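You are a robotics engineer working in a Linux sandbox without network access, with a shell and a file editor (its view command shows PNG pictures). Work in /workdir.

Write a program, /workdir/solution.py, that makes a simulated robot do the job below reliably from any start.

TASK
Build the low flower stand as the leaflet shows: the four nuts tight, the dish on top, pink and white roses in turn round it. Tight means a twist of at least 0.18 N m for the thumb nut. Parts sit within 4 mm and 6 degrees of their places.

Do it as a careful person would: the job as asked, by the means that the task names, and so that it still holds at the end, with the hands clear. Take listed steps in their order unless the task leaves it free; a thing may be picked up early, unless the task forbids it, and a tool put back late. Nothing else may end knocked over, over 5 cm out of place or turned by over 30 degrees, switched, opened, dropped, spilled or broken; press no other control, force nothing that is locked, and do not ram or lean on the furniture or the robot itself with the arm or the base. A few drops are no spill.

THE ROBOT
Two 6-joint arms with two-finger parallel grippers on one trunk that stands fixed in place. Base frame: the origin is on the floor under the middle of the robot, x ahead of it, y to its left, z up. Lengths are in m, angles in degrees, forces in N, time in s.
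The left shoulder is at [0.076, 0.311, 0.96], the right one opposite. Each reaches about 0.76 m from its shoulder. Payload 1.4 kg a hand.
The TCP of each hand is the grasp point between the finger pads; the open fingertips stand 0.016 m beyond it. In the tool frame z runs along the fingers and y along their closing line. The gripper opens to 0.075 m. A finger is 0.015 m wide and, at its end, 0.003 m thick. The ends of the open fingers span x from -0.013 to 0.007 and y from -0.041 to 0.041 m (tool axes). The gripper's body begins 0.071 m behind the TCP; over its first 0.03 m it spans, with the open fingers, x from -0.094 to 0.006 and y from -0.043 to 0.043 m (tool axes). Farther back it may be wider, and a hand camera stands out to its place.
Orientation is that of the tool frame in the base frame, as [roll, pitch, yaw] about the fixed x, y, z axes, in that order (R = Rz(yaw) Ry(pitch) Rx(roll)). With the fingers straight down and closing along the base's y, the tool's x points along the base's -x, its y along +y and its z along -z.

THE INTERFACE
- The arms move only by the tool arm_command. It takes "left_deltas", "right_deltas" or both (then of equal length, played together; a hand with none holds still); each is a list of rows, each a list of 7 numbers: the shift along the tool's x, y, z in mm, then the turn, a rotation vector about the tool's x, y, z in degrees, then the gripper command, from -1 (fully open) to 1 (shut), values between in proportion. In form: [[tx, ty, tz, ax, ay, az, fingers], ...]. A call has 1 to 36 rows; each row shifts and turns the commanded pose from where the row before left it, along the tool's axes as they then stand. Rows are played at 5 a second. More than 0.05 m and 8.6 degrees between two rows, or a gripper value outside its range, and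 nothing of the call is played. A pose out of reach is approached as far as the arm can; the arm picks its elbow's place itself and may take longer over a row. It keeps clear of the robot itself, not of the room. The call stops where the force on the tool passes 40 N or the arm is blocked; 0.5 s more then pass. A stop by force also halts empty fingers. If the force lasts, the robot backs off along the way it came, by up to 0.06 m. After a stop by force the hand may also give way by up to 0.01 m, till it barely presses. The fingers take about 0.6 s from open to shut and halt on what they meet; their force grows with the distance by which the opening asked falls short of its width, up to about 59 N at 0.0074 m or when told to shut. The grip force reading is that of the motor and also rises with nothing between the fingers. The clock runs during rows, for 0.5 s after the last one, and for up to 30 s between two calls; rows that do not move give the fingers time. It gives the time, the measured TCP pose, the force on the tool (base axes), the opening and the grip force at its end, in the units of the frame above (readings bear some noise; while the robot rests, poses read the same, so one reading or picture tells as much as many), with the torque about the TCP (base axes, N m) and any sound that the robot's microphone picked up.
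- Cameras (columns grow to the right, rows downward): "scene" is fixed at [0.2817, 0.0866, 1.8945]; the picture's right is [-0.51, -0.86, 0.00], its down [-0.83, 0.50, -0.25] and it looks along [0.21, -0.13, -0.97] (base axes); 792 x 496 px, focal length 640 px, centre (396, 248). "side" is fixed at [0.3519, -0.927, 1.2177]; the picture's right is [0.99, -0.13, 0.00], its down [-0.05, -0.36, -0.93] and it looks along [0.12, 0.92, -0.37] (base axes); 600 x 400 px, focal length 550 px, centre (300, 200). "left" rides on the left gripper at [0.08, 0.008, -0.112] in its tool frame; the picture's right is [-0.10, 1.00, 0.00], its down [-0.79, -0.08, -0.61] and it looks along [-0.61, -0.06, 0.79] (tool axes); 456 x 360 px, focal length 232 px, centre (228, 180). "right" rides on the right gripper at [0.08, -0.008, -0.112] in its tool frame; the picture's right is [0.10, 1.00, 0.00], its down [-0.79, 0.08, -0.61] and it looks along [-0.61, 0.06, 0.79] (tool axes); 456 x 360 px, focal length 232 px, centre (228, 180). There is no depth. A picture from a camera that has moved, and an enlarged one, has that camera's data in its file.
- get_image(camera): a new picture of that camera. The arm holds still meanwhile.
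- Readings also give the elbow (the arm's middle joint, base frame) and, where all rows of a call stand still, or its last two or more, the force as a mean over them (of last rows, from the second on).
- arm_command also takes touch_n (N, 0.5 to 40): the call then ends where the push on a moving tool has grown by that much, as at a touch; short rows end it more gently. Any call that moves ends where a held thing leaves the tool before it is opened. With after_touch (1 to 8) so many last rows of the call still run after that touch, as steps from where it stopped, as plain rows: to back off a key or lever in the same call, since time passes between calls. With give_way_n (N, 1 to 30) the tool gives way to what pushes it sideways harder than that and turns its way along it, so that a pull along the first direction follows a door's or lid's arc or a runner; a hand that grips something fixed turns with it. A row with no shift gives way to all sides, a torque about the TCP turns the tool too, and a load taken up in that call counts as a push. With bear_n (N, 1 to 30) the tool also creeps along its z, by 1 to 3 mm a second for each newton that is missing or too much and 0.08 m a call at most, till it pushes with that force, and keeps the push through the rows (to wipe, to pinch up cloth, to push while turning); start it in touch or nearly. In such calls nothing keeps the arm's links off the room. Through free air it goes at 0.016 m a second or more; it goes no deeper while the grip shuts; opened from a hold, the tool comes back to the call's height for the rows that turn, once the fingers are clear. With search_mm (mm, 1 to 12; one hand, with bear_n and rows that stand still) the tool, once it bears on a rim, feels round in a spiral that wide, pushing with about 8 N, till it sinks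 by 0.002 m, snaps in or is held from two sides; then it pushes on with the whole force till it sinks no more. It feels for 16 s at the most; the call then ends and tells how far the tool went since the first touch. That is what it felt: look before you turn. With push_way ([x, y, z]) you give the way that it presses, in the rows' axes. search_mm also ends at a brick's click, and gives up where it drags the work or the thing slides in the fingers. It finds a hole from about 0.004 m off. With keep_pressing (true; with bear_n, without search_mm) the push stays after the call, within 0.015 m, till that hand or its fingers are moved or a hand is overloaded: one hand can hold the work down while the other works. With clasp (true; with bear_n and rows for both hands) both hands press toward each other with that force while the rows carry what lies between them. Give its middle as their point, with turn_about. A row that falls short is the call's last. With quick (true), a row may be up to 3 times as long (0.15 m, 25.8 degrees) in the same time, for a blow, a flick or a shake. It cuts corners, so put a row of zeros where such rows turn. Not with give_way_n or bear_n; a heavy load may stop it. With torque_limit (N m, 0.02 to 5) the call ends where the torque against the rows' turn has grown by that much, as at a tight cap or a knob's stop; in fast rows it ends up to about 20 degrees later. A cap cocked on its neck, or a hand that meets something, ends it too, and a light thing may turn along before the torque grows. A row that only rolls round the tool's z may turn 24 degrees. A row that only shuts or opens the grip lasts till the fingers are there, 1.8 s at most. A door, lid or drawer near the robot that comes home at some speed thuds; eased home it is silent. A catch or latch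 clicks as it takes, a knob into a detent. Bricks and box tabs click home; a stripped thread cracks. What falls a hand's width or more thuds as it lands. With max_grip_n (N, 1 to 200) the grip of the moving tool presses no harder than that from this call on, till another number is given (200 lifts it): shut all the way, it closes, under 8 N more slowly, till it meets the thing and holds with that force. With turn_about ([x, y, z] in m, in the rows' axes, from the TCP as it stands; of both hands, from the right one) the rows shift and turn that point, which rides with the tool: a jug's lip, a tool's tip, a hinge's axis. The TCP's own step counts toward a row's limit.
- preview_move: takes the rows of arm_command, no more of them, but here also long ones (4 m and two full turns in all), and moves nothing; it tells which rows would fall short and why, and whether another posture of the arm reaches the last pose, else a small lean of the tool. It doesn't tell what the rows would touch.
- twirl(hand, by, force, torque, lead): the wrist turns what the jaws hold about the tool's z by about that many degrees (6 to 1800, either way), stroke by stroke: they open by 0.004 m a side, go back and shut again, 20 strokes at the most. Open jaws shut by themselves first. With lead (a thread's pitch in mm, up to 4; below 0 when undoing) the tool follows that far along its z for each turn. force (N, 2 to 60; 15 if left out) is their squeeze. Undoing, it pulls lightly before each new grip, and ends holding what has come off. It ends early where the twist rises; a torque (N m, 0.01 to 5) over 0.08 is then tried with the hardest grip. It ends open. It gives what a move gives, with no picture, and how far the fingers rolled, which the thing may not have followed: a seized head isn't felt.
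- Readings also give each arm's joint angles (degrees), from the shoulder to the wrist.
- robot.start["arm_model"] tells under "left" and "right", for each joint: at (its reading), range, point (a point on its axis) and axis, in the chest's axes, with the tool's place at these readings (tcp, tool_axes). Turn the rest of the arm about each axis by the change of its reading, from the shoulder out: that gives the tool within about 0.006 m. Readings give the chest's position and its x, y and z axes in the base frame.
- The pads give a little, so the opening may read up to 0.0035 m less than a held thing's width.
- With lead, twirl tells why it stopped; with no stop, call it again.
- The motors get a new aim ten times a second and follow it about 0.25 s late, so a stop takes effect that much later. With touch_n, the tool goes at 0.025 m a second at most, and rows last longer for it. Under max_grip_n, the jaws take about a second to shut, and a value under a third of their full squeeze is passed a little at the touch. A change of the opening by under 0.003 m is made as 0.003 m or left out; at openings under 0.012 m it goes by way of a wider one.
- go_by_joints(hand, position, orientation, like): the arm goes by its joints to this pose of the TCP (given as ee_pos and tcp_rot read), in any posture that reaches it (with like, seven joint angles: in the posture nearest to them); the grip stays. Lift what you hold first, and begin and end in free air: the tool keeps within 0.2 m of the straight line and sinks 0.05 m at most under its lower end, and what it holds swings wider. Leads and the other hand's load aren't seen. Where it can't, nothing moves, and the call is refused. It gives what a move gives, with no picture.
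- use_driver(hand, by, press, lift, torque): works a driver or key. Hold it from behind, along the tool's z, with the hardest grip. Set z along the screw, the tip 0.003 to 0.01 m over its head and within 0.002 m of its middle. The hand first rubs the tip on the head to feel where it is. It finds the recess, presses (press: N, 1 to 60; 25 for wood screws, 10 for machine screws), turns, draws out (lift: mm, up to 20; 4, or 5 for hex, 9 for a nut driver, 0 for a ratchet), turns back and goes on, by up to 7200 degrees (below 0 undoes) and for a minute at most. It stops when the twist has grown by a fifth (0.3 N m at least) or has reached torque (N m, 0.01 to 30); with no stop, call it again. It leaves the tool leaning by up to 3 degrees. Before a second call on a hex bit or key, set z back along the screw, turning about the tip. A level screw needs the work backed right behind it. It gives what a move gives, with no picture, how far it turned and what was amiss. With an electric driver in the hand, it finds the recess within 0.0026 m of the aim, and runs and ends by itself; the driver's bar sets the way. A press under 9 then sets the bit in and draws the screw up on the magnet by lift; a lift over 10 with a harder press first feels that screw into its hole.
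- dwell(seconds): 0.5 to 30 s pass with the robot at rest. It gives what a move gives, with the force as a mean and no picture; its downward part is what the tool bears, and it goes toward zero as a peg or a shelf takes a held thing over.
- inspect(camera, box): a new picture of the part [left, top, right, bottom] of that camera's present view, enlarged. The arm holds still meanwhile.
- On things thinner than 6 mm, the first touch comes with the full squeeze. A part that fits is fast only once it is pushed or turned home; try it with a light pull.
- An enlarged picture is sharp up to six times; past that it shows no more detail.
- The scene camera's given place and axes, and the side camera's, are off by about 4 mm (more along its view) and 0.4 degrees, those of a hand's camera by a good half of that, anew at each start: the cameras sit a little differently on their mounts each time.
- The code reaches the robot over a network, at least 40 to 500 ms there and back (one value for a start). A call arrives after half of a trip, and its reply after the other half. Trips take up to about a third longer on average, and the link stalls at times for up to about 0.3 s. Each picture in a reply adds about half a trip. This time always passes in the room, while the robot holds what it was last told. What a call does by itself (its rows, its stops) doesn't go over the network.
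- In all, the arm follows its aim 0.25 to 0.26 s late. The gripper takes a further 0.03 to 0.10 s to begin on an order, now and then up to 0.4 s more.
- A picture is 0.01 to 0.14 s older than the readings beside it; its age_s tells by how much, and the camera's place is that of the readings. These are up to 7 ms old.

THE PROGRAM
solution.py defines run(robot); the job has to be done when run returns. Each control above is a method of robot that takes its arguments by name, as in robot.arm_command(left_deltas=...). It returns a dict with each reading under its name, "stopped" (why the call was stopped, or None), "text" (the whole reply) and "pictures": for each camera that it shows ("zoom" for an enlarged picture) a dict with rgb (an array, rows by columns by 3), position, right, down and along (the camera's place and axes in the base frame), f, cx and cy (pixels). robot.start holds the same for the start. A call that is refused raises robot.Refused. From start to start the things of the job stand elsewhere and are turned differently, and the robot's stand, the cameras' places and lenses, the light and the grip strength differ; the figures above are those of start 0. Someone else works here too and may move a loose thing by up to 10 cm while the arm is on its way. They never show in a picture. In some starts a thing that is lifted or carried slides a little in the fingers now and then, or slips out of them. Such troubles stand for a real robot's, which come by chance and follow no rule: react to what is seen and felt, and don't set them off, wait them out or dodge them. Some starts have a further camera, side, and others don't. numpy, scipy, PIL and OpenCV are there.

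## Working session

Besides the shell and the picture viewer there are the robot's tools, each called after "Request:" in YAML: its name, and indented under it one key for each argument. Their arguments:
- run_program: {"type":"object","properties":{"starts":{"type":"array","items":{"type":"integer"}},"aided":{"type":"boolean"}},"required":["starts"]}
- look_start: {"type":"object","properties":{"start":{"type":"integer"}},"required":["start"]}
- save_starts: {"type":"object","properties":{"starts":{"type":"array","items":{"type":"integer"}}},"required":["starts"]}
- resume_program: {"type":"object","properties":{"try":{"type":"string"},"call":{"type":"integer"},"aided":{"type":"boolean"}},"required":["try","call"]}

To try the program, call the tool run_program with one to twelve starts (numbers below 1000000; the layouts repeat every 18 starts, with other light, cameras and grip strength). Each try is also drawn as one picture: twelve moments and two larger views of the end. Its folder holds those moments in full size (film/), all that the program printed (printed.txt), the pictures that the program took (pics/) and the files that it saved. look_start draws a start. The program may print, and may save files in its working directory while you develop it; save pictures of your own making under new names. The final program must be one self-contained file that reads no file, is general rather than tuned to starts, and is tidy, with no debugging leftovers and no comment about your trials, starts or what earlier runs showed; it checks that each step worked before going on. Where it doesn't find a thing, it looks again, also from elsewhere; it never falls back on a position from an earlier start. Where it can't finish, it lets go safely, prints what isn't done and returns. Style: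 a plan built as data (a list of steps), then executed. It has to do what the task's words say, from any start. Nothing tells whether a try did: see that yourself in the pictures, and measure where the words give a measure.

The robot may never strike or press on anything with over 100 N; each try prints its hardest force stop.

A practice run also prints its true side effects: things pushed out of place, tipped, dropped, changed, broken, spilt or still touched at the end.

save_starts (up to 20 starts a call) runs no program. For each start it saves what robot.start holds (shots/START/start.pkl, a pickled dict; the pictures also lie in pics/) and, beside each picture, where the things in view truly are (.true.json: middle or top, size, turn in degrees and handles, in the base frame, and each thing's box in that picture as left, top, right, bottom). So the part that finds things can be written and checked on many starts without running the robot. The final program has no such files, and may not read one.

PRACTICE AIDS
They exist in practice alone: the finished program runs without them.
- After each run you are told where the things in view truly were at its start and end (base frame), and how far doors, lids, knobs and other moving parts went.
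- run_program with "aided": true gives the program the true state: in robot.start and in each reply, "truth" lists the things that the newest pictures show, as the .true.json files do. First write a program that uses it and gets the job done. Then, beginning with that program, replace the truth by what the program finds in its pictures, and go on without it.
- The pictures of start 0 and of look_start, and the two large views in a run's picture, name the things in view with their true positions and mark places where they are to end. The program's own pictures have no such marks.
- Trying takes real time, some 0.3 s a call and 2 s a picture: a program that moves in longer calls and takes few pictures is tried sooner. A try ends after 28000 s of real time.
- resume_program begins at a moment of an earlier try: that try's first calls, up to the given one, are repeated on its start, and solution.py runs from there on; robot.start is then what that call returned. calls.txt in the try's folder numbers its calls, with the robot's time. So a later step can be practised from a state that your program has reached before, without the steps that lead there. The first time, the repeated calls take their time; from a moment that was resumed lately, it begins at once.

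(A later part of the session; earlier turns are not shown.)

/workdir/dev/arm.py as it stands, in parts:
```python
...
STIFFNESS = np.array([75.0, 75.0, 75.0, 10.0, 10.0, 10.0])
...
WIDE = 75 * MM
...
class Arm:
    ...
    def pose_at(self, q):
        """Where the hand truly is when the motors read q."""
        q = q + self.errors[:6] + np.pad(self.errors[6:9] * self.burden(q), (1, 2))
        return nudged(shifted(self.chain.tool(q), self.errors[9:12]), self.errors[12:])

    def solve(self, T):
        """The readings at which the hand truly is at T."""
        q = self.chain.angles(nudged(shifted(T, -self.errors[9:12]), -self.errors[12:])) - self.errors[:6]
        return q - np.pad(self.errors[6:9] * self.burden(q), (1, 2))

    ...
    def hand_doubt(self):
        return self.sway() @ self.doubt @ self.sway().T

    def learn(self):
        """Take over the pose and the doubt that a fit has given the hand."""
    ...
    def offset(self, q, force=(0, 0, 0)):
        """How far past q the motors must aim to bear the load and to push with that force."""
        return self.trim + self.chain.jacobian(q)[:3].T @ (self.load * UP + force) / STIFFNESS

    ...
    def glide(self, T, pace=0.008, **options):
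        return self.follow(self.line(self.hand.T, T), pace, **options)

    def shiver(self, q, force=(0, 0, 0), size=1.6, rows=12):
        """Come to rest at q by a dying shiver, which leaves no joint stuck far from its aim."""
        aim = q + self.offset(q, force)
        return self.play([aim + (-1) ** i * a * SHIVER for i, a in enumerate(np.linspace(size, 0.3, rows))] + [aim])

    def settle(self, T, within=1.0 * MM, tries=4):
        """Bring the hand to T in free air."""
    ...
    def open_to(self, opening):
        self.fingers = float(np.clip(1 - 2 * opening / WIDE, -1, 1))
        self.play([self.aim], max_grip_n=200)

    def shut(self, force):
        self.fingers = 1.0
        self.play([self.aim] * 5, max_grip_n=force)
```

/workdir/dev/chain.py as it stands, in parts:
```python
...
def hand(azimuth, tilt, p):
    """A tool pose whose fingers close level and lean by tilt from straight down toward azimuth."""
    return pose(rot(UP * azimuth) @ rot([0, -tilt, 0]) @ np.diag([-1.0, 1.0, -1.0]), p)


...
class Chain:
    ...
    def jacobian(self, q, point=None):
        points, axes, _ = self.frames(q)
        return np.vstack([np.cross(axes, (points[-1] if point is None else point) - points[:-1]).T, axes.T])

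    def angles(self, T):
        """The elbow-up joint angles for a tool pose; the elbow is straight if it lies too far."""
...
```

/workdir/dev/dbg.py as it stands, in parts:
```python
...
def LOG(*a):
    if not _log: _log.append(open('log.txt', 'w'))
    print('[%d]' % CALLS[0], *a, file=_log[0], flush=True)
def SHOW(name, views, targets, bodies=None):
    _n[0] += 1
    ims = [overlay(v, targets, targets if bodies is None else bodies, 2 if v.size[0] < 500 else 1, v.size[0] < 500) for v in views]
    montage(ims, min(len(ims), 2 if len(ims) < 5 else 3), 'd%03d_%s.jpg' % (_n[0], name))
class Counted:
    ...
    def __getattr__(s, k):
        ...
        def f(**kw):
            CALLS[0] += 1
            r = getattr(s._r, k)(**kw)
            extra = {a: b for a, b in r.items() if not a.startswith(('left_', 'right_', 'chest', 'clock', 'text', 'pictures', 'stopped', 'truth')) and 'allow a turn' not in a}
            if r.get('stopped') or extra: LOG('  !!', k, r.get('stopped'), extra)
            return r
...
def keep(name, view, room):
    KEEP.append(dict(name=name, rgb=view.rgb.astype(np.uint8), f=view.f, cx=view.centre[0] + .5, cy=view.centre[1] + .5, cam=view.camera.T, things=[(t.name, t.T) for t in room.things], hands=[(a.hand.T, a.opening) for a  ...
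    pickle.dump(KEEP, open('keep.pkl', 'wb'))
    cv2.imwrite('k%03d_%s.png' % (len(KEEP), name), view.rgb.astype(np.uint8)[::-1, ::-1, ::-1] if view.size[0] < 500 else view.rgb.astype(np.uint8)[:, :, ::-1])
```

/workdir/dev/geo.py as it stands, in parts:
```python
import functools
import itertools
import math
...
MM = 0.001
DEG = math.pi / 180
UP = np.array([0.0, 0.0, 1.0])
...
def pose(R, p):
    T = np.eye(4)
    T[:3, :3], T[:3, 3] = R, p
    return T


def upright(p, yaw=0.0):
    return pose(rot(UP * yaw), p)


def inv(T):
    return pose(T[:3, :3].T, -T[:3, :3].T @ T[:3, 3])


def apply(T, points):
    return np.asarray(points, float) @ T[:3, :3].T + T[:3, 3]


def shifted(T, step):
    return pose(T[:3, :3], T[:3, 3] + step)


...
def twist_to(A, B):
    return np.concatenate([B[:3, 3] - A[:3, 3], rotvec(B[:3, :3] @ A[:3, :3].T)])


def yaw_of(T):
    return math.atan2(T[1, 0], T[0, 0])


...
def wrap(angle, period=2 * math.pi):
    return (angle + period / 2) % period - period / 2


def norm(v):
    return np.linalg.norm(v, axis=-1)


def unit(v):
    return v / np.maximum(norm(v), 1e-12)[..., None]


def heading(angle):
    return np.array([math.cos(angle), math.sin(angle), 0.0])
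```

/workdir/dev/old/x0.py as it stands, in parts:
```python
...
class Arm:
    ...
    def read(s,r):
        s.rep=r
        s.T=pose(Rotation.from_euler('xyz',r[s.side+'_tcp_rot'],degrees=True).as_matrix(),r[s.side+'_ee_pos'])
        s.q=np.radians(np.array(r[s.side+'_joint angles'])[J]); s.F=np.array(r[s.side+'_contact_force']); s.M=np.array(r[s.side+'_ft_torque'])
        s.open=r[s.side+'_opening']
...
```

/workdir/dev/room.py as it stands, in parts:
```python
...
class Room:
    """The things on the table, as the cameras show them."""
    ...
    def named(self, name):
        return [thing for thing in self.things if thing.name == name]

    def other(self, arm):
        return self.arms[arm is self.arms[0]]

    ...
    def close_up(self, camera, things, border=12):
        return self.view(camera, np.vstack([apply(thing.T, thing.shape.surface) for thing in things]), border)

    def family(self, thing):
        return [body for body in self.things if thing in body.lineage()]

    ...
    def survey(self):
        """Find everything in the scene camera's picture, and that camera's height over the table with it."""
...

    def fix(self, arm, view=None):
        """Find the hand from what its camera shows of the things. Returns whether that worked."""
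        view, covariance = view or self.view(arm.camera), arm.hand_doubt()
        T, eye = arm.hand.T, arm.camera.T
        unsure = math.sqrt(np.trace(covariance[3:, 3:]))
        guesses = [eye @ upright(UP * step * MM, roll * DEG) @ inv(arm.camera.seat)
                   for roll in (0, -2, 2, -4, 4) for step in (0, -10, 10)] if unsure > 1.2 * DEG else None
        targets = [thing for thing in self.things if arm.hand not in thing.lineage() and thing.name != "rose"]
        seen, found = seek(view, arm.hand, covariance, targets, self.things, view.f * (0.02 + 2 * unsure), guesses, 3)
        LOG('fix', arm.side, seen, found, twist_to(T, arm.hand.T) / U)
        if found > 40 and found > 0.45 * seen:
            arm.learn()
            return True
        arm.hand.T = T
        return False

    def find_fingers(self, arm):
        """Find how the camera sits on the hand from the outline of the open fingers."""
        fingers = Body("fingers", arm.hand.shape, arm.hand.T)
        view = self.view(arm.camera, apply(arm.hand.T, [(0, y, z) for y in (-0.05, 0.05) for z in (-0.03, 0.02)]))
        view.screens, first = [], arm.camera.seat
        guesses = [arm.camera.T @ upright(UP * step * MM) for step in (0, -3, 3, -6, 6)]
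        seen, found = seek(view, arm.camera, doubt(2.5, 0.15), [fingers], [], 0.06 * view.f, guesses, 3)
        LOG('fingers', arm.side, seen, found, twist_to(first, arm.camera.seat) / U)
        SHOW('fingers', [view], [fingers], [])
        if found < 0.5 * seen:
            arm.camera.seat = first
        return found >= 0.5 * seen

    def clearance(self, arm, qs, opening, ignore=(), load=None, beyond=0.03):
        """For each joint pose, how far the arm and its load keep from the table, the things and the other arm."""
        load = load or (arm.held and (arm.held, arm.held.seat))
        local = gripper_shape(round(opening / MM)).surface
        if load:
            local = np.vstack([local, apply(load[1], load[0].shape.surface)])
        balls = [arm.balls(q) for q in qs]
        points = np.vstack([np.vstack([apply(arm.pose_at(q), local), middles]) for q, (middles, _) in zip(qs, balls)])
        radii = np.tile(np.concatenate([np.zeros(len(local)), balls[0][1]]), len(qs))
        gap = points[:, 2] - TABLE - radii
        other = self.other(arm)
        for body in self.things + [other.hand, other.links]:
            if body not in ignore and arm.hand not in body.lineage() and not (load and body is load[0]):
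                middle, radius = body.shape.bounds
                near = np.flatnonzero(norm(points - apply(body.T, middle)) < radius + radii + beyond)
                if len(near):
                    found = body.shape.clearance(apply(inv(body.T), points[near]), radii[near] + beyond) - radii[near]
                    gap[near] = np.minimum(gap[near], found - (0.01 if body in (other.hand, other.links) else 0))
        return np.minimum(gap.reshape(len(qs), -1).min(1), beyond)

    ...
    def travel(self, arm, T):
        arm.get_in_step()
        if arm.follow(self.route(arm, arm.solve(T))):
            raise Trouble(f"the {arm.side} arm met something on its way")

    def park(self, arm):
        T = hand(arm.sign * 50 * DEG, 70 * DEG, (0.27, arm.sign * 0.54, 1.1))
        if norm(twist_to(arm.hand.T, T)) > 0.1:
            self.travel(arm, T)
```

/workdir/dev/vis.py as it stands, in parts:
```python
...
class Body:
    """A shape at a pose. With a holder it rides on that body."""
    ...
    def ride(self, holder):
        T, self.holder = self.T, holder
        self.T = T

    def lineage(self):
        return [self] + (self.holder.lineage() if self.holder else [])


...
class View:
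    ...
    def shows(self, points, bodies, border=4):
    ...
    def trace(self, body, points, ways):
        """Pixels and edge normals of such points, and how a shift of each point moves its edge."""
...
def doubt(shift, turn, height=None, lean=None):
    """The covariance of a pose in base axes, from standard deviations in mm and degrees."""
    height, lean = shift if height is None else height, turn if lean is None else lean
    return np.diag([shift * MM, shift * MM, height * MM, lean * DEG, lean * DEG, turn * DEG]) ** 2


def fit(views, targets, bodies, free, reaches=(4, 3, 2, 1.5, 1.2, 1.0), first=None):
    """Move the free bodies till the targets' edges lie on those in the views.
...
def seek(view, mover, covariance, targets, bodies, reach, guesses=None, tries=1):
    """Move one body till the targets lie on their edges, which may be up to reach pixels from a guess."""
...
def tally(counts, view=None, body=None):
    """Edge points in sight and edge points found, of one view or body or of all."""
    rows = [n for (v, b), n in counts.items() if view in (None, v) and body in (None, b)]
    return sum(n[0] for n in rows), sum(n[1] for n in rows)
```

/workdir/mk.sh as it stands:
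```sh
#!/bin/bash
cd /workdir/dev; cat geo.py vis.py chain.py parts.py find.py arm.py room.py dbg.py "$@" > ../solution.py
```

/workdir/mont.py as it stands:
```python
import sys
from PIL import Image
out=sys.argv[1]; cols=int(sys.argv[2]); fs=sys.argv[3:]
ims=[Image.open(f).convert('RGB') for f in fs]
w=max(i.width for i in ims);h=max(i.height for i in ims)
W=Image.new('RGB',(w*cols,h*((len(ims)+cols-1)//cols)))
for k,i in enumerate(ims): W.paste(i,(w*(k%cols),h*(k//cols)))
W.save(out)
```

View /workdir/runs/010_start1/d003_survey.jpg

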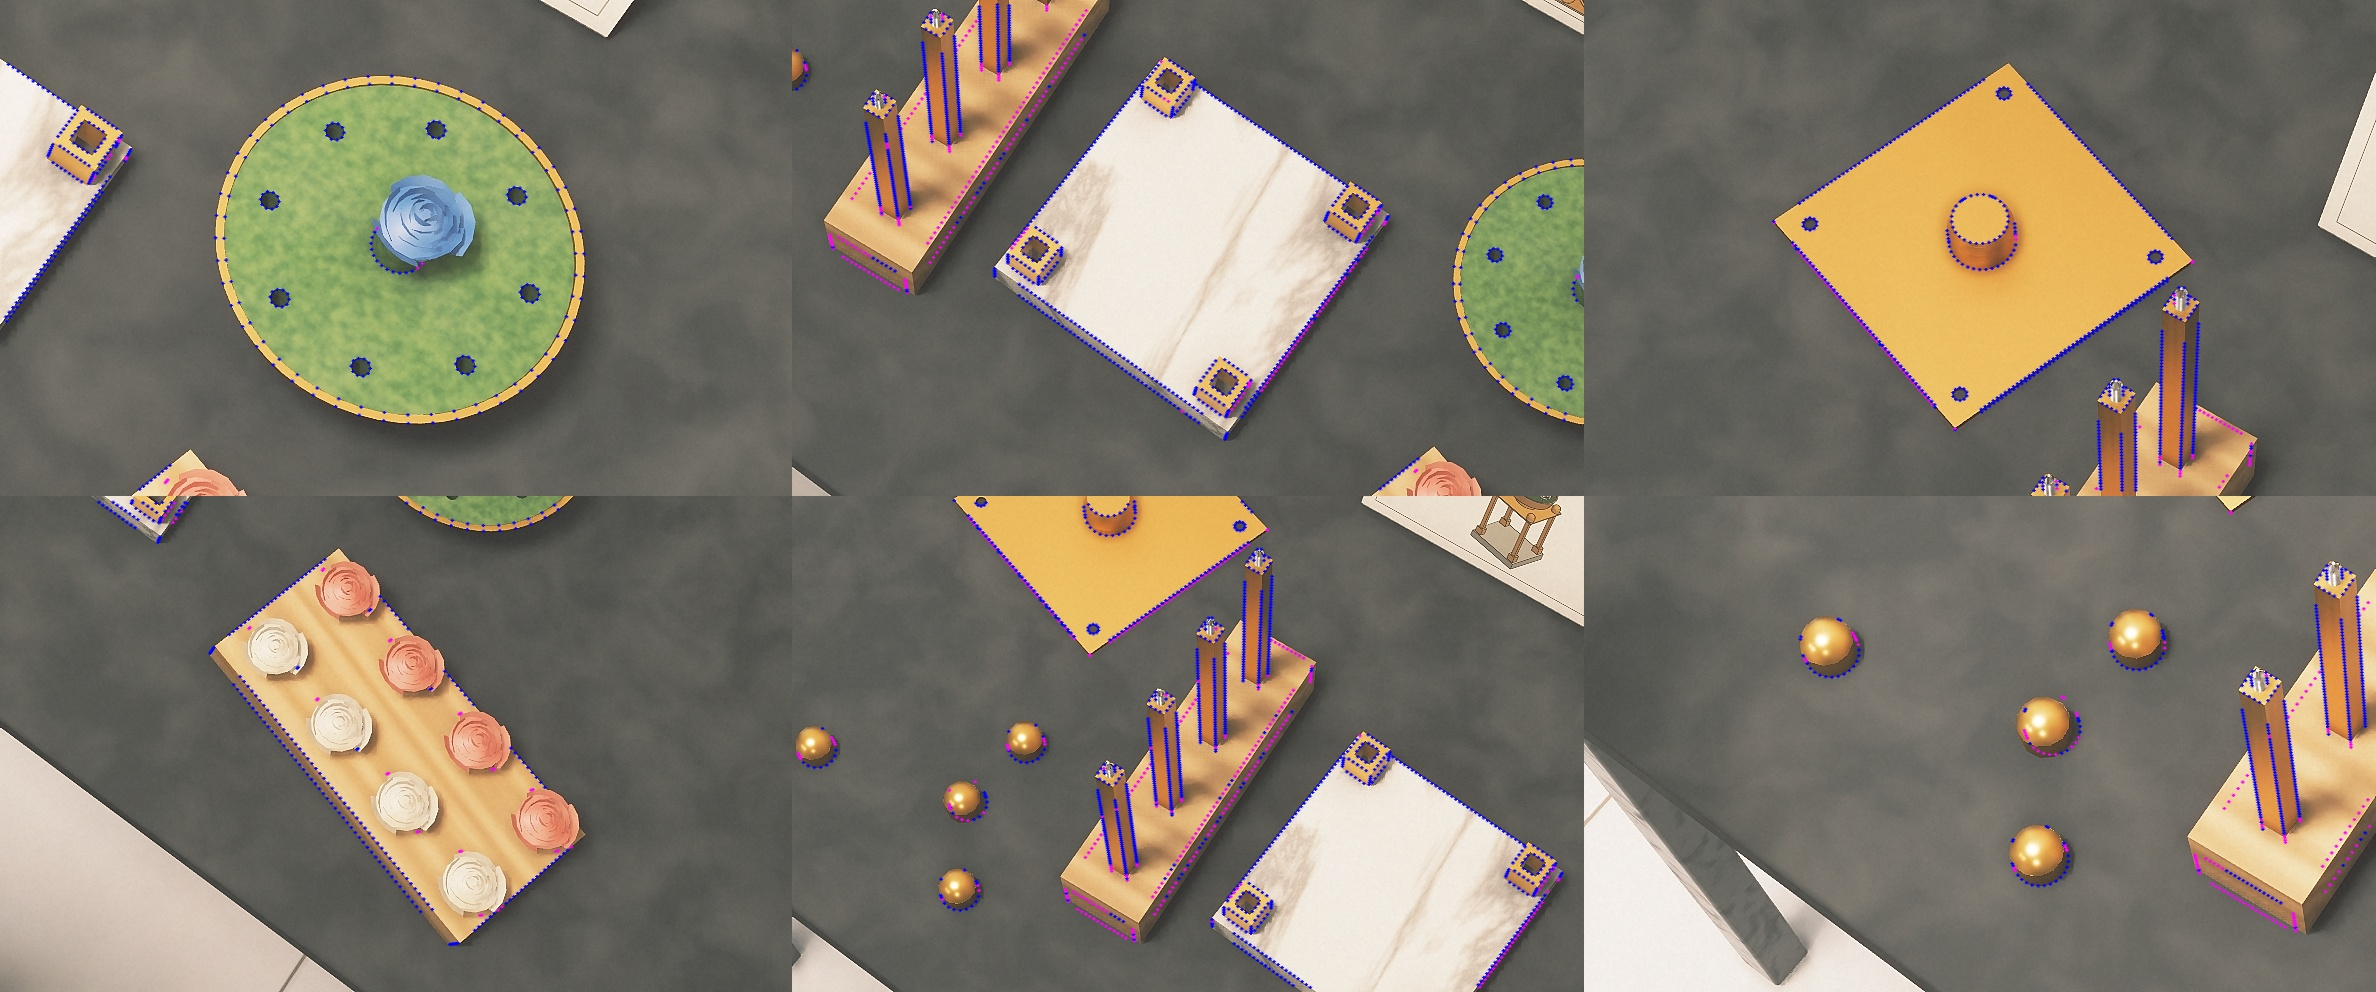

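```bash
cd /workdir/dev; python3 - <<'E'
s=open('dbg.py').read()
s=s.replace("and 'allow a turn' not in a}","and 'allow a turn' not in a and 'times; it' not in a and a != 'taken'}")
open('dbg.py','w').write(s)
s=open('room.py').read()
a=s.index('    def fix(self');b=s.index('    def find_fingers')
s=s[:a]+'''    def lock(self, arm, view):
        """Lay the things on their edges in a picture of the hand's camera by moving the hand."""
        covariance, eye = arm.hand_doubt(), arm.camera.T
        unsure = math.sqrt(np.trace(covariance[3:, 3:]))
        guesses = [eye @ upright(UP * step * MM, roll * DEG) @ inv(arm.camera.seat)
                   for roll in (0, -2, 2, -4, 4) for step in (0, -10, 10)] if unsure > 1.2 * DEG else None
        targets = [thing for thing in self.things if not any(a.hand in thing.lineage() for a in self.arms)]
        seen, found = seek(view, arm.hand, covariance, targets, self.things, view.f * (0.02 + 2 * unsure), guesses, 3)
        LOG('lock', arm.side, seen, found, twist_to(arm.pose_at(arm.q), arm.hand.T) / U)
        if found < 20 or found < 0.35 * seen:
            arm.hand.T = arm.pose_at(arm.q)
            return False
        return True

    def fix(self, arm):
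        """Find the hand from what its camera shows of the things. Returns whether that worked."""
        locked = self.lock(arm, self.view(arm.camera))
        if locked:
            arm.learn()
        return locked

    def look(self, arms, points, free):
        """Fit the hands and the free things to pictures of these points. Returns the edge counts."""
        views = [self.view(arm.camera, points) for arm in arms]
        first = {**{arm.hand: arm.hand.seat for arm in arms}, **{thing: thing.seat for thing in free}}
        hands = {arm.hand: arm.hand_doubt() for arm in arms}
        for arm, view in zip(arms, views):
            self.lock(arm, view)
        for thing, covariance in free.items():
            for view in views:
                seek(view, thing, covariance, self.family(thing), self.things, 4 * MM * view.f / norm(thing.p - view.camera.p))
        counts = fit(views, self.things, self.things, {**hands, **free}, (4, 3, 2, 1.5, 1.2, 1), first)
        LOG('look', [(t.name, [tally(counts, v, t) for v in views], twist_to(t.T @ inv(t.seat) @ first[t], t.T) / U) for t in free])
        SHOW('look', views, self.things)
        for arm in arms:
            arm.learn()
        self.views = views
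        return counts

'''+s[b:]
s+='''
    def watch(self, arm, points):
        """Set the other arm where its camera shows the points from across the line of the arm's own."""
        helper, middle = self.other(arm), np.mean(points, axis=0)
        own = unit(middle - arm.camera.p)

        def merit(eye):
            lens = Body("", None, eye)
            view = copy.copy(self.lenses[helper.camera])
            view.camera, view.screens = lens, [arm.hand, arm.links, Body("", helper.hand.shape, eye @ inv(helper.camera.seat))]
            sight = middle - lens.p
            near = points - 0.015 * unit(sight)
            return view.shows(near, self.things, 25).mean() + 1 - abs(own @ unit(sight)) - 1.2 * norm(sight)

        options = []
        for bearing, rise, far, turn in itertools.product(range(-180, 180, 15), (15, 30), (0.2, 0.27), (0, -25, 25)):
            T = hand((bearing + turn) * DEG, (45 - rise) * DEG, np.zeros(3))
            eye = middle + far * (math.sin(rise * DEG) * UP - math.cos(rise * DEG) * heading(bearing * DEG))
            T = shifted(T, eye - (T @ helper.camera.seat)[:3, 3])
            if helper.chain.leeway(helper.chain.angles(T)) > 8 * DEG:
                options.append((merit(T @ helper.camera.seat), T))
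        now = merit(helper.camera.T) if self.clearance(helper, [helper.q], helper.opening)[0] > 0.02 else -9
        for value, T in sorted(options, key=lambda option: -option[0]):
            if value < now + 0.2:
                break
            if self.clearance(helper, [helper.solve(T)], helper.opening, beyond=0.04)[0] > 0.035:
                LOG('watch', round(now, 2), round(value, 2), T[:3, 3])
                self.travel(helper, T)
                break
        return helper
'''
open('room.py','w').write(s)
g=open('geo.py').read()
g=g.replace("import functools\n","import collections\nimport copy\nimport functools\n")
open('geo.py','w').write(g)
E
cat > work.py <<'E'


# ---------------------------------------------------------------- taking and placing

# Where on the fingers (tool x, z) the part's axis lies and how high on the part (mm), its width there and
# the opening to come with (mm), the squeeze and the part's weight (N), the tilts that may be used (degrees),
# the angle after which the part looks the same (degrees) and how far it is lifted free (mm).
Grip = collections.namedtuple("Grip", "pinch height width opening squeeze weight tilts period lift")
GRIPS = {
    "post": Grip((0, 3), 100, 12, 30, 40, 0.5, range(55, 81, 5), 90, 50),
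    "plate": Grip((6, 13), 7, 36, 56, 59, 2.0, range(35, 56, 3), 90, 30),
    "nut": Grip((6, 14), 3, 25, 42, 25, 0.2, range(20, 61, 5), 0, 25),
    "dish": Grip((0, 3), 92, 40, 62, 59, 2.0, range(40, 76, 5), 45, 35),
    "rose": Grip((0, 6), 47, 38, 50, 15, 0.1, range(40, 76, 5), 0, 35),
}


def stance(T, grip, azimuth, tilt):
    """The hand's pose that holds an upright part standing at T."""
    R = hand(azimuth, tilt, np.zeros(3))[:3, :3]
    return pose(R, apply(T, UP * grip.height * MM) - R @ np.array([grip.pinch[0], 0, grip.pinch[1]]) * MM)


def backed(T, distance):
    return shifted(T, -distance * T[:3, 2])


class Work:
    def __init__(self, robot):
        self.room = Room(robot)

    def ease(self, arm, part, T, H, opening):
        """How easily the hand gets to H, where it holds the part standing at T, and away: 0 or less if not at all."""
        grip, room = GRIPS[part.name], self.room
        lifted = shifted(H, UP * grip.lift * MM)
        if min(arm.chain.leeway(arm.chain.angles(X)) for X in (H, lifted)) < 0:
            return -1.0
        qs = [arm.solve(X) for X in (H, backed(H, 0.02), backed(H, 0.05), lifted)]
        leeway = min(arm.chain.leeway(q) for q in qs)
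        if leeway < 2 * DEG:
            return -1.0
        ignore = [part, room.other(arm).hand, room.other(arm).links]
        gap = room.clearance(arm, qs, opening * MM, ignore, slack=grip.height < 10).min()
        return min(gap / (10 * MM), leeway / (12 * DEG), 1.0) + 0.1 * gap / 0.03 + 0.1 * leeway

    def choose(self, arm, part, goal, place_tilts=None):
        """The easiest way to take a part and to hold it at its goal: the ease, and the hand's pose at both."""
        grip = GRIPS[part.name]
        turn = yaw_of(goal) - yaw_of(part.T)
        azimuths = (yaw_of(part.T) + np.arange(4) * math.pi / 2) if part.name == "post" else np.arange(-120, 121, 7.5) * DEG
        best = (-1.0, None, None)
        for tilt in np.array(place_tilts or grip.tilts) * DEG:
            @functools.lru_cache(maxsize=None)
            def placing(degrees):
                H = stance(goal, grip, degrees * DEG, tilt)
                return self.ease(arm, part, goal, H, grip.width + 10), H

            takes = [(self.ease(arm, part, part.T, stance(part.T, grip, a, tilt), grip.opening), a) for a in azimuths]
            for taking, azimuth in sorted(takes, reverse=True):
                if taking <= max(best[0], 0):
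                    break
                ends = azimuth + turn + np.arange(0, 360, grip.period) * DEG if grip.period else azimuths
                ease, H = max((placing(round(wrap(end) / DEG, 3)) for end in ends), key=lambda option: option[0])
                if min(ease, taking) > best[0]:
                    best = (min(ease, taking), stance(part.T, grip, azimuth, tilt), H)
        return best

    def take(self, arm, part, H):
        """Grip a part with the hand at H and lift it free."""
        room, grip = self.room, GRIPS[part.name]
        hold = inv(part.T) @ H
        arm.fingers = 1 - 2 * grip.opening * MM / WIDE
        room.travel(arm, backed(H, 0.05))
        free = {part: doubt(1.0, 1.0, 0.01, 0.5) if part.holder else doubt(2, 1, 0.01, 0.01)}
        for distance in (0.05, 0.015):
            room.look([arm], part.p + np.array([(x, y, z) for x in (-.06, .06) for y in (-.06, .06) for z in (0, 0.1)]), free)
            arm.glide(backed(part.T @ hold, 0.015 if distance > 0.02 else 0))
            LOG('glide miss', twist_to(arm.hand.T, backed(part.T @ hold, 0.015 if distance > 0.02 else 0)) / U)
        arm.settle(part.T @ hold)
        LOG('settle miss', twist_to(arm.hand.T, part.T @ hold) / U, arm.trim / DEG)
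        arm.shut(grip.squeeze)
        LOG('shut', arm.opening, arm.reply[arm.side + '_gripper_force'], twist_to(arm.hand.T, part.T @ hold) / U)
        part.T = shifted(part.T, -arm.hand.T[:3, 1] * (apply(inv(arm.hand.T), apply(part.T, UP * grip.height * MM))[1]))
        part.ride(arm.hand)
        arm.held, arm.load = part, grip.weight
        up = shifted(arm.hand.T, UP * grip.lift * MM)
        arm.glide(up, 0.006)
        LOG('lift miss', twist_to(arm.hand.T, up) / U, arm.opening)
E
sed -i 's/def clearance(self, arm, qs, opening, ignore=(), load=None, beyond=0.03):/def clearance(self, arm, qs, opening, ignore=(), load=None, beyond=0.03, slack=False):/; s/^        gap = points\[:, 2\] - TABLE - radii$/        if slack:\n            radii[np.tile(np.pad(local[:, 2] > -0.012, (0, len(balls[0][1]))), len(qs))] = -8 * MM\n        gap = points[:, 2] - TABLE - radii/' room.py
cat > e2.py <<'E'
def weigh(a):
    q=a.q.copy();E=[]
    for k in range(3):
        a.shiver(q);E.append(a.q-q-a.offset(q))
    e=np.mean(E,0);J=a.chain.jacobian(q)[2]/STIFFNESS
    LOG('weigh',e/DEG,J/DEG,'N',-e/np.where(abs(J)>1e-4,J,1),a.wrench)
def run(robot):
    robot=Counted(robot);t=time.time()
    w=Work(robot);room=w.room
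    for a in room.arms: room.park(a); room.find_fingers(a)
    room.survey()
    base=room.named('base')[0];L,R=room.arms
    for a in room.arms:
        for az,tilt,p in ((0,25,(.36,.26,1.05)),(-45,35,(.42,.16,1.06))):
            room.travel(a,hand(a.sign*az*DEG,tilt*DEG,np.array(p)*[1,a.sign,1]));room.fix(a)
        room.park(a)
    for arm,name in ((L,'post'),(L,'nut'),(L,'plate'),(R,'dish'),(R,'rose')):
        part=min(room.named(name),key=lambda b:b.p[0]);home=part.T.copy();holder=part.holder
        show=upright((.5,0,.93 if name!='post' else .85),0)
        t0=time.time();e,H,H2=w.choose(arm,part,show);LOG(name,'ease',e,H[:3,3],H[:3,2],H2[:3,2],time.time()-t0)
        w.take(arm,part,H);keep(name+'_pre',room.views[0],room)
        up=arm.hand.T.copy()
        weigh(arm)
        room.travel(arm,shifted(H2,UP*.03))
        h=room.watch(arm,np.array([part.p,part.p+UP*.02]));room.fix(h)
        for a in (arm,h):
            keep(name,room.close_up(a.camera,[part]),room)
        keep(name+'_foot',room.view(h.camera,[part.p]),room)
        if name in('plate','dish'):
            room.travel(arm,shifted(H2,UP*.13));keep(name+'_under',room.close_up(h.camera,[part]),room)
        room.park(h)
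        room.travel(arm,up);G=home@inv(part.seat)
        if name in('post','rose'):
            keep(name+'_over',room.view(arm.camera),room)
            if name=='post':
                room.travel(arm,shifted(G,[-.1,.08,.06]));G=shifted(G,[-.1,.08,-.008])
            else: return
        arm.glide(shifted(G,-UP*.002));arm.open_to(GRIPS[name].opening*MM);part.ride(None);arm.held=None;arm.load=0
        arm.glide(backed(G,.05));room.park(arm)
        LOG(time.time()-t)
E
cd ..; ./mk.sh work.py e2.py
```

```text
(no output)
```

Request:
run_program:
  starts: [0]

```text
start 0: the program ran to its end; ended at 350 s after 140 calls; force stops 0; side effects: silk rose is still touched; picture: runs/011_start0/film.png
truly, at the start (base frame, m): gilt post middle [0.706, 0.147, 0.84], turned -105.0 degrees; gilt post middle [0.654, 0.161, 0.84], turned -105.0 degrees; gilt post middle [0.601, 0.175, 0.84], turned -105.0 degrees; gilt post middle [0.549, 0.188, 0.84], turned -105.0 degrees; gilt top plate middle [0.651, 0.359, 0.751], turned -97.0 degrees; flower dish middle [0.657, -0.215, 0.792], turned -105.0 degrees; pink silk rose middle [0.425, -0.165, 0.776], turned -79.0 degrees; white silk rose middle [0.367, -0.176, 0.776], turned -79.0 degrees; pink silk rose middle [0.437, -0.223, 0.776], turned -79.0 degrees; white silk rose middle [0.378, -0.235, 0.776], turned -79.0 degrees; pink silk rose middle [0.449, -0.282, 0.776], turned -79.0 degrees; white silk rose middle [0.39, -0.294, 0.776], turned -79.0 degrees; pink silk rose middle [0.461, -0.341, 0.776], turned -79.0 degrees; white silk rose middle [0.402, -0.353, 0.776], turned -79.0 degrees; thumb nut middle [0.398, 0.273, 0.751], turned -77.0 degrees; thumb nut middle [0.508, 0.386, 0.751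], turned -116.0 degrees
truly, at the end (base frame, m): gilt post middle [0.706, 0.147, 0.84], turned -105.0 degrees; gilt post middle [0.654, 0.161, 0.84], turned -105.0 degrees; gilt post middle [0.601, 0.175, 0.84], turned -105.0 degrees; gilt post middle [0.451, 0.268, 0.832], turned -105.0 degrees; gilt top plate middle [0.65, 0.359, 0.751], turned -97.0 degrees; flower dish middle [0.656, -0.215, 0.792], turned -106.0 degrees; pink silk rose middle [0.426, -0.165, 0.776], turned -79.0 degrees; white silk rose middle [0.367, -0.174, 0.812], turned -78.0 degrees; pink silk rose middle [0.437, -0.223, 0.776], turned -79.0 degrees; white silk rose middle [0.379, -0.235, 0.776], turned -79.0 degrees; pink silk rose middle [0.449, -0.282, 0.776], turned -79.0 degrees; white silk rose middle [0.39, -0.294, 0.776], turned -79.0 degrees; pink silk rose middle [0.461, -0.341, 0.776], turned -79.0 degrees; white silk rose middle [0.402, -0.353, 0.776], turned -79.0 degrees; thumb nut middle [0.398, 0.273, 0.751], turned -77.0 degrees; thumb nut middle [0.508, 0.386, 0.751], turned -116.0 degrees
```

```bash
cd /workdir/runs/011_start0; tail -n +17 log.txt | grep -v route | cut -c1-200; ls k*; python3 ../../mont.py /tmp/a.png 4 k0*.png
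```

```text
[17] lock left 548 449 [ 1.86  0.31 -2.06  0.35 -0.13  0.24]
[20] lock right 537 434 [-4.43 -2.66  3.26  0.57 -1.23  2.26]
[22] lock right 587 456 [ 0.72 -0.78 -2.3  -0.4   0.14  0.09]
[23] post ease 1.1590640717319902 [0.54 0.19 0.85] [ 0.91 -0.23 -0.34] [ 0.94  0.   -0.34] 0.07337737083435059
[25] lock left 625 487 [-6.2   1.69  2.26  0.16  0.11 -0.16]
[25] look [('post', [(149, 133)], array([-0.05, -0.1 ,  0.  , -0.05, -0.08, -0.21]))]
[26] glide miss [ 1.16 -0.42  4.03 -0.07 -0.74 -0.28]
[27] lock left 651 512 [-0.85  0.06 -0.04  0.04  0.06  0.02]
[27] look [('post', [(135, 120)], array([ 0.41, -0.07, -0.  ,  0.03,  0.32,  0.04]))]
[28] glide miss [ 0.4  -1.04  2.93 -0.13 -0.69 -0.12]
[30] settle miss [ 0.62 -0.14  1.31 -0.08 -0.28 -0.12] [-0.03 -0.21  0.04 -0.12 -0.08  0.06]
[31] shut 0.0114 39.3 [ 0.51 -0.34  1.22 -0.01 -0.3  -0.13]
[32] lift miss [ 0.24 -0.78  0.34  0.01 -0.11 -0.03] 0.0114
[35] weigh [-0.02  0.28  0.45  0.54  0.15  0.02] [-0.   -0.37 -0.29 -1.17 -0.02  0.  ] N [ 0.    0.76  1.55  0.47  8.86 -0.  ] [ 0.1   0.3  -0.5  -0.04  0.05  0.03]
[37] lock right 0 0 [0. 0. 0. 0. 0. 0.]
[47] 74.30880331993103
[47] nut ease 1.117564654780192 [0.39 0.17 0.76] [ 0.51  0.39 -0.77] [ 0.56 -0.32 -0.77] 1.2313616275787354
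[49] lock left 282 169 [-0.62 -0.96 -1.15  0.04  0.02  0.05]
[49] look [('nut', [(26, 20)], array([ 0.62,  0.55,  0.  , -0.  , -0.  ,  0.  ]))]
[50] glide miss [-0.23 -0.03  0.08  0.08  0.17  0.01]
[51] lock left 284 183 [ 0.27 -1.28 -0.23 -0.02 -0.02 -0.16]
[51] look [('nut', [(24, 16)], array([-0.16, -0.02, -0.  ,  0.  ,  0.  ,  0.  ]))]
[52] glide miss [-1.04 -0.06 -0.68 -0.09  0.38  0.13]
[55] settle miss [-0.68  0.2  -0.26  0.08  0.   -0.13] [ 0.01 -0.19 -0.12 -0.1  -0.05  0.23]
[56] shut 0.024 22.1 [ 0.01 -0.42 -0.04  0.01 -0.17 -0.16]
[57] lift miss [ 0.1  -0.23 -0.4  -0.   -0.    0.07] 0.024
[60] weigh [-0.07  0.25  0.21  0.17  0.02 -0.29] [-0.   -0.25 -0.16 -0.21  0.38  0.01] N [ 0.    0.99  1.32  0.81 -0.05 21.07] [-0.4  -0.6  -0.7   0.    0.04  0.02]
[62] lock right 0 0 [0. 0. 0. 0. 0. 0.]
[70] 113.5431694984436
[70] plate ease 1.0939055541035534 [0.64 0.35 0.76] [ 0.76  0.1  -0.64] [ 0.19 -0.74 -0.64] 0.5734474658966064
[72] lock left 234 226 [-0.24 -1.83  0.41 -0.22 -0.01  0.06]
[72] look [('plate', [(234, 226)], array([ 0.38,  1.17, -0.  ,  0.  ,  0.  , -0.08]))]
[73] glide miss [ 0.9  -0.93 -0.11 -0.17  0.39 -0.03]
[74] lock left 269 264 [ 0.2  -1.68  0.44 -0.16 -0.02 -0.18]
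[74] look [('plate', [(269, 264)], array([ 0.  ,  1.2 , -0.  ,  0.  ,  0.  ,  0.22]))]
[75] glide miss [-0.87 -0.72 -0.62 -0.1  -0.02  0.12]
[79] settle miss [ 0.9  -0.35  0.92  0.03 -0.21 -0.12] [-0.13 -0.29 -0.22  0.19  0.02  0.09]
[80] shut 0.0344 58.8 [ 0.9  -0.76  0.83  0.03 -0.21 -0.12]
[81] lift miss [ 2.64 -0.24  4.58 -0.03 -0.76  0.02] 0.0344
[84] weigh [ 0.16  1.23  0.65  2.2  -0.09  0.04] [ 0.   -0.43 -0.27 -0.83  0.02  0.  ] N [-0.    2.84  2.41  2.65  5.46 -0.  ] [ 0.7   0.6  -3.    0.    0.05  0.03]
[86] lock right 0 0 [0. 0. 0. 0. 0. 0.]
[96] 159.59282040596008
[96] dish ease 1.1514514719857478 [ 0.65 -0.22  0.83] [ 0.66  0.66 -0.34] [ 0.91  0.23 -0.34] 0.8075363636016846
[98] lock right 363 217 [-2.09 -1.45  4.02  0.07 -0.13  0.16]
[98] look [('dish', [(168, 97)], array([0.14, 1.53, 0.  , 0.  , 0.  , 1.29]))]
[99] glide miss [-0.35  0.7   1.16 -0.14 -0.48  0.19]
[100] lock right 365 249 [ 0.13 -1.12 -0.51  0.09  0.22  0.03]
[100] look [('dish', [(171, 115)], array([-0.04,  0.02, -0.  , -0.  , -0.  ,  0.09]))]
[101] glide miss [ 1.17  0.08  0.92 -0.15 -0.02 -0.14]
[103] settle miss [-0.05  0.32  1.84  0.03 -0.13  0.15] [ 0.02 -0.22 -0.01  0.16  0.03 -0.  ]
[104] shut 0.0392 59.0 [-0.15 -0.    1.83  0.06 -0.1   0.24]
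[105] lift miss [ 1.52 -0.6   5.42 -0.05 -0.82 -0.11] 0.0392
[108] weigh [-0.05  1.14  0.71  2.2  -0.8  -0.05] [ 0.   -0.44 -0.28 -0.89  0.3   0.01] N [0.   2.58 2.5  2.46 2.7  4.21] [ 0.5   0.6  -2.8   0.01  0.02  0.03]
[110] lock left 0 0 [0. 0. 0. 0. 0. 0.]
[120] 198.244206905365
[120] rose ease 1.1231585500242747 [ 0.36 -0.18  0.8 ] [ 0.51 -0.39 -0.77] [ 0.51  0.39 -0.77] 0.7460622787475586
[122] lock right 390 256 [ 0.95 -2.48 -2.5  -0.12 -0.12  0.12]
[122] look [('rose', [(24, 11)], array([ 0.04, -0.57,  0.  ,  0.14, -0.01, -0.  ]))]
[123] glide miss [ 2.37  0.9   0.57  0.37 -0.4  -0.02]
[124] lock right 316 211 [ 0.3   0.59 -0.58 -0.02 -0.08  0.2 ]
[124] look [('rose', [(24, 5)], array([ 0.02,  0.08, -0.  , -0.01, -0.  , -0.  ]))]
[125] glide miss [ 2.28  0.24 -0.3   0.14 -0.22  0.  ]
[128] settle miss [ 0.02 -0.06 -0.87 -0.15  0.15 -0.07] [ 0.01  0.05 -0.3   0.09 -0.07  0.17]
[129] shut 0.0365 16.4 [-0.26 -0.56 -1.19 -0.16  0.14 -0.07]
[130] lift miss [-1.   -1.3  -2.54 -0.18  0.24 -0.11] 0.0365
[133] weigh [-0.1  -0.04  0.05  0.12  0.14 -0.25] [ 0.   -0.23 -0.18 -0.23 -0.4   0.  ] N [ 0.   -0.19  0.27  0.54  0.34  0.  ] [ 0.9   0.2   1.   -0.03 -0.04  0.02]
[135] lock left 0 0 [0. 0. 0. 0. 0. 0.]
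k001_post_pre.png
k002_post.png
k003_post.png
k004_post_foot.png
k005_post_over.png
k006_nut_pre.png
k007_nut.png
k008_nut.png
k009_nut_foot.png
k010_plate_pre.png
k011_plate.png
k012_plate.png
k013_plate_foot.png
k014_plate_under.png
k015_dish_pre.png
k016_dish.png
k017_dish.png
k018_dish_foot.png
k019_dish_under.png
k020_rose_pre.png
k021_rose.png
k022_rose.png
k023_rose_foot.png
k024_rose_over.png
keep.pkl
```

View /tmp/a.png

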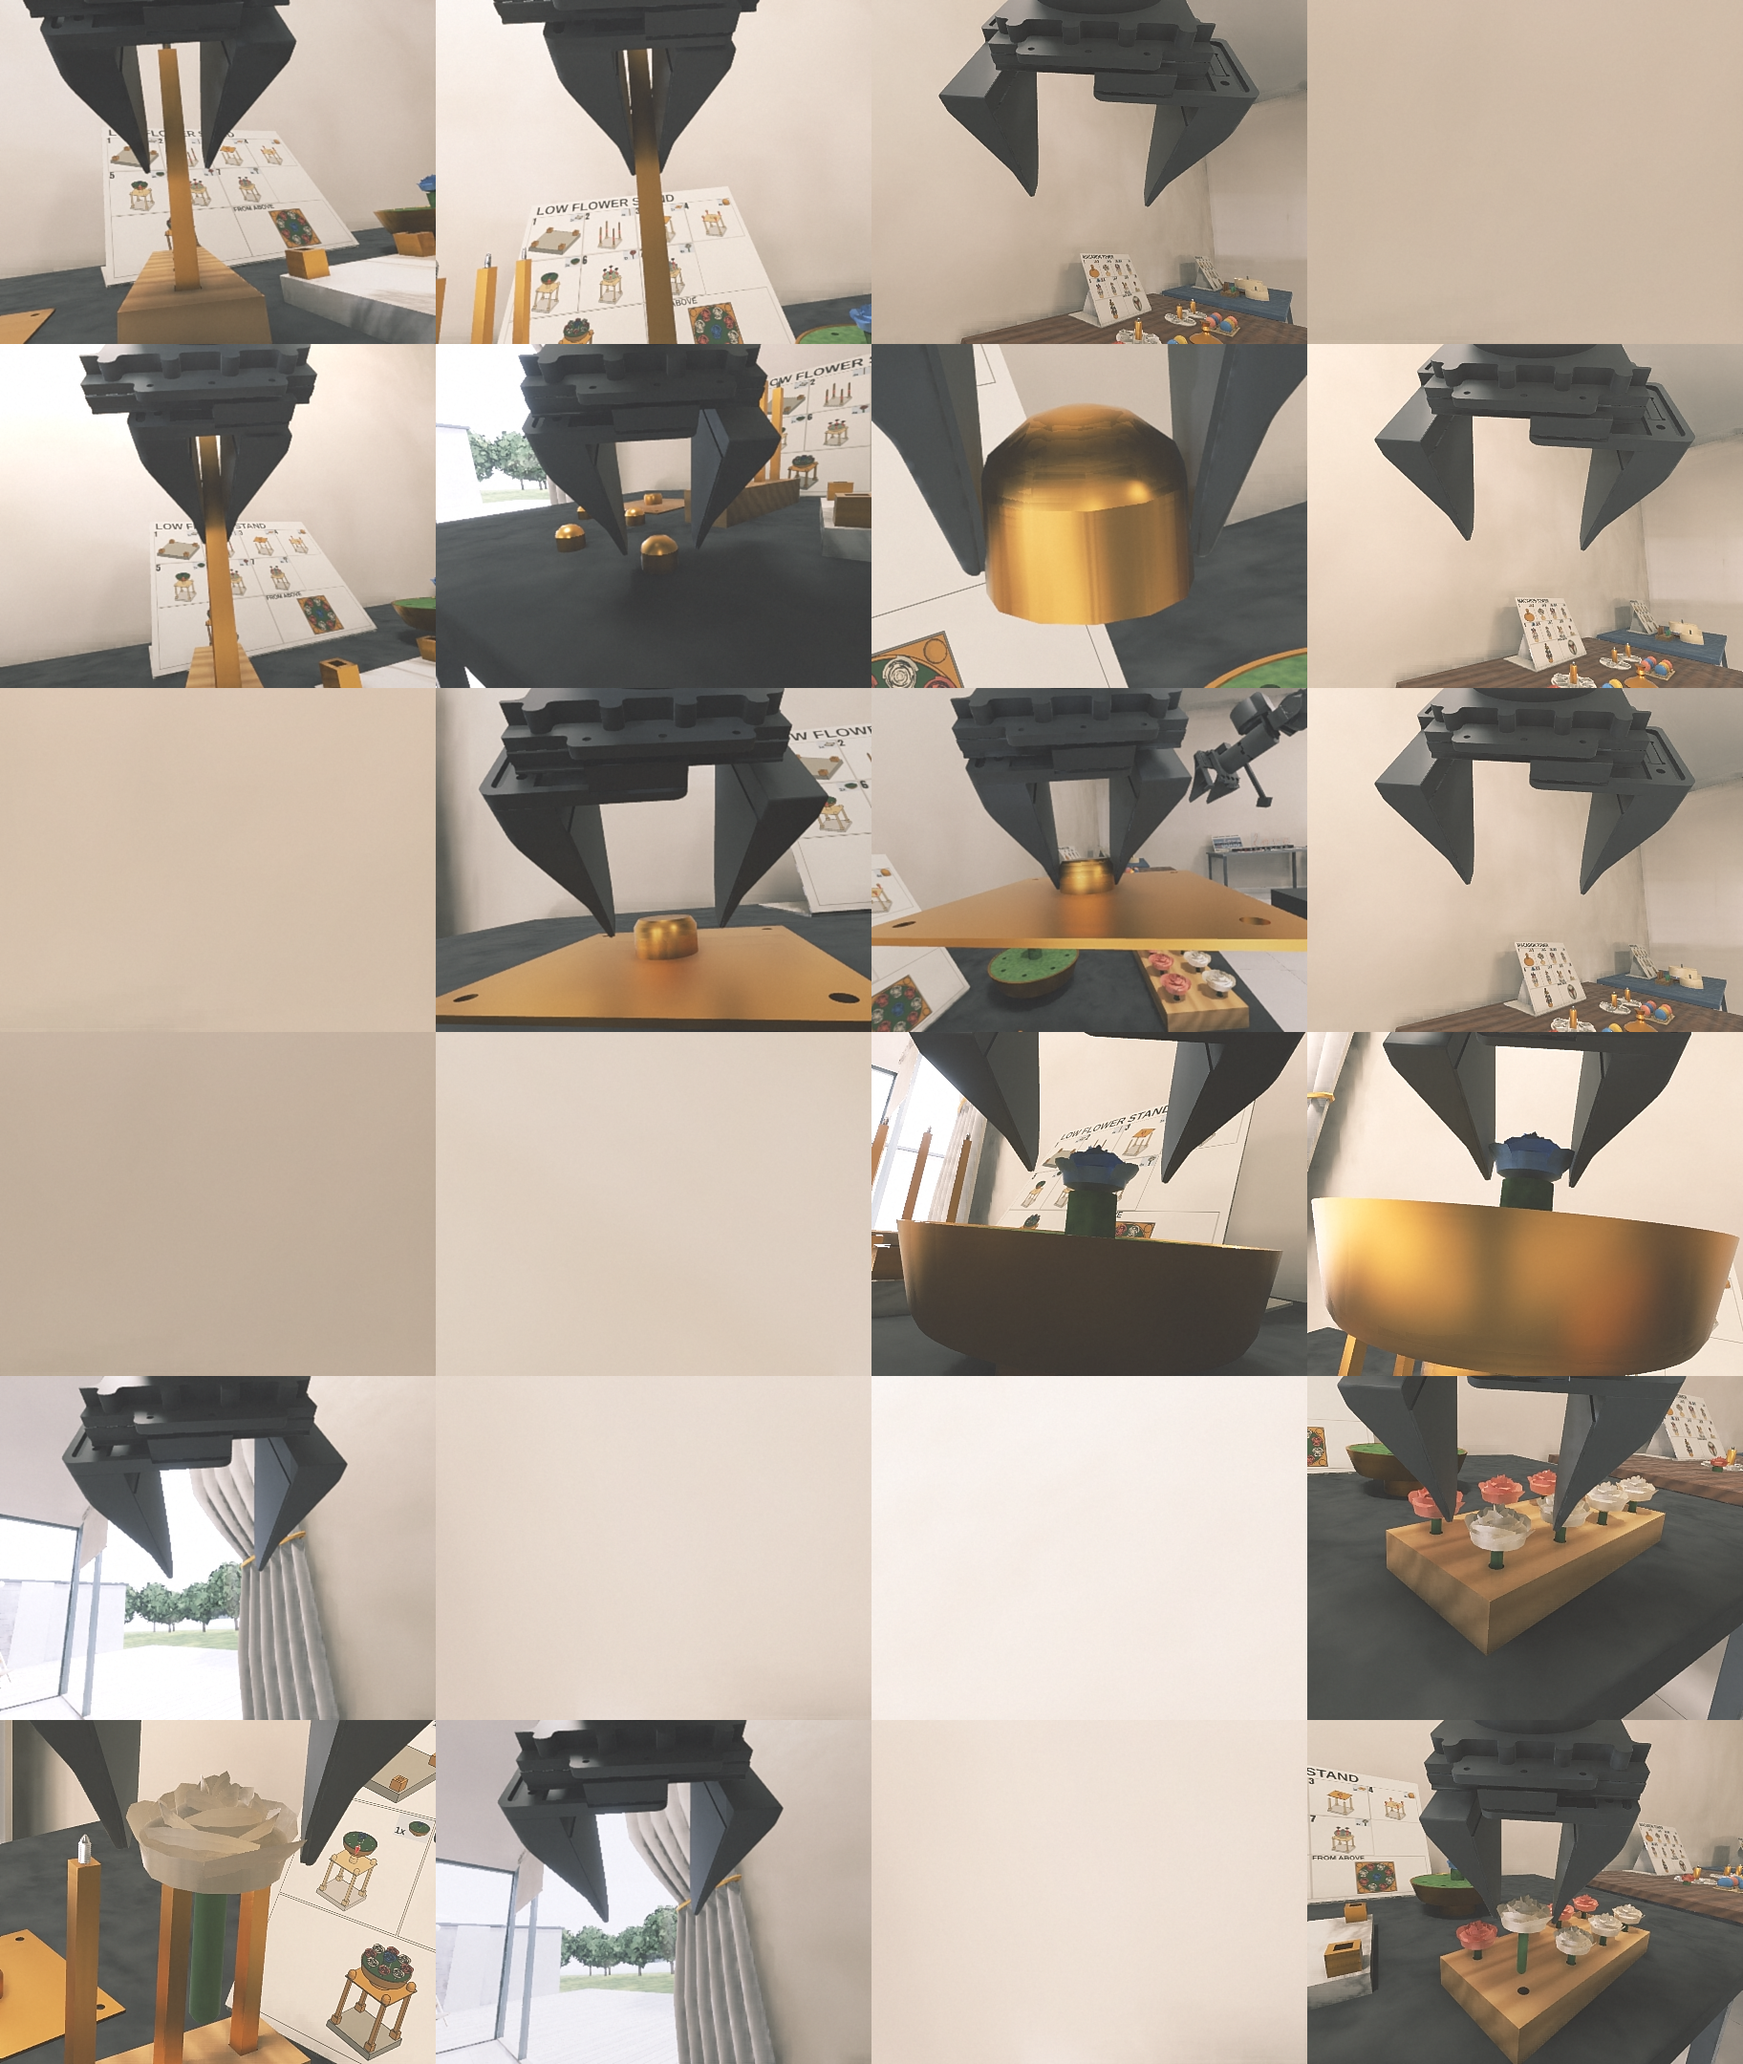

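```bash
cd /workdir/dev; sed -i 's/(15, 30), (0.2, 0.27), (0, -25, 25))/(12, 22, 32), (0.24, 0.32), (0, -25, 25))/; s/(45 - rise) \* DEG/(70 - rise) * DEG/' room.py
sed -i 's/"post": Grip((0, 3), 100, 12, 30, 40, 0.5/"post": Grip((0, 3), 100, 12, 30, 40, 1.1/; s/56, 59, 2.0/56, 59, 4.6/; s/42, 25, 0.2/42, 25, 0.8/; s/62, 59, 2.0/62, 59, 4.5/' work.py
sed -i 's/        weigh(arm)/        pass/' e2.py; cd ..; ./mk.sh work.py e2.py
```

```text
(no output)
```

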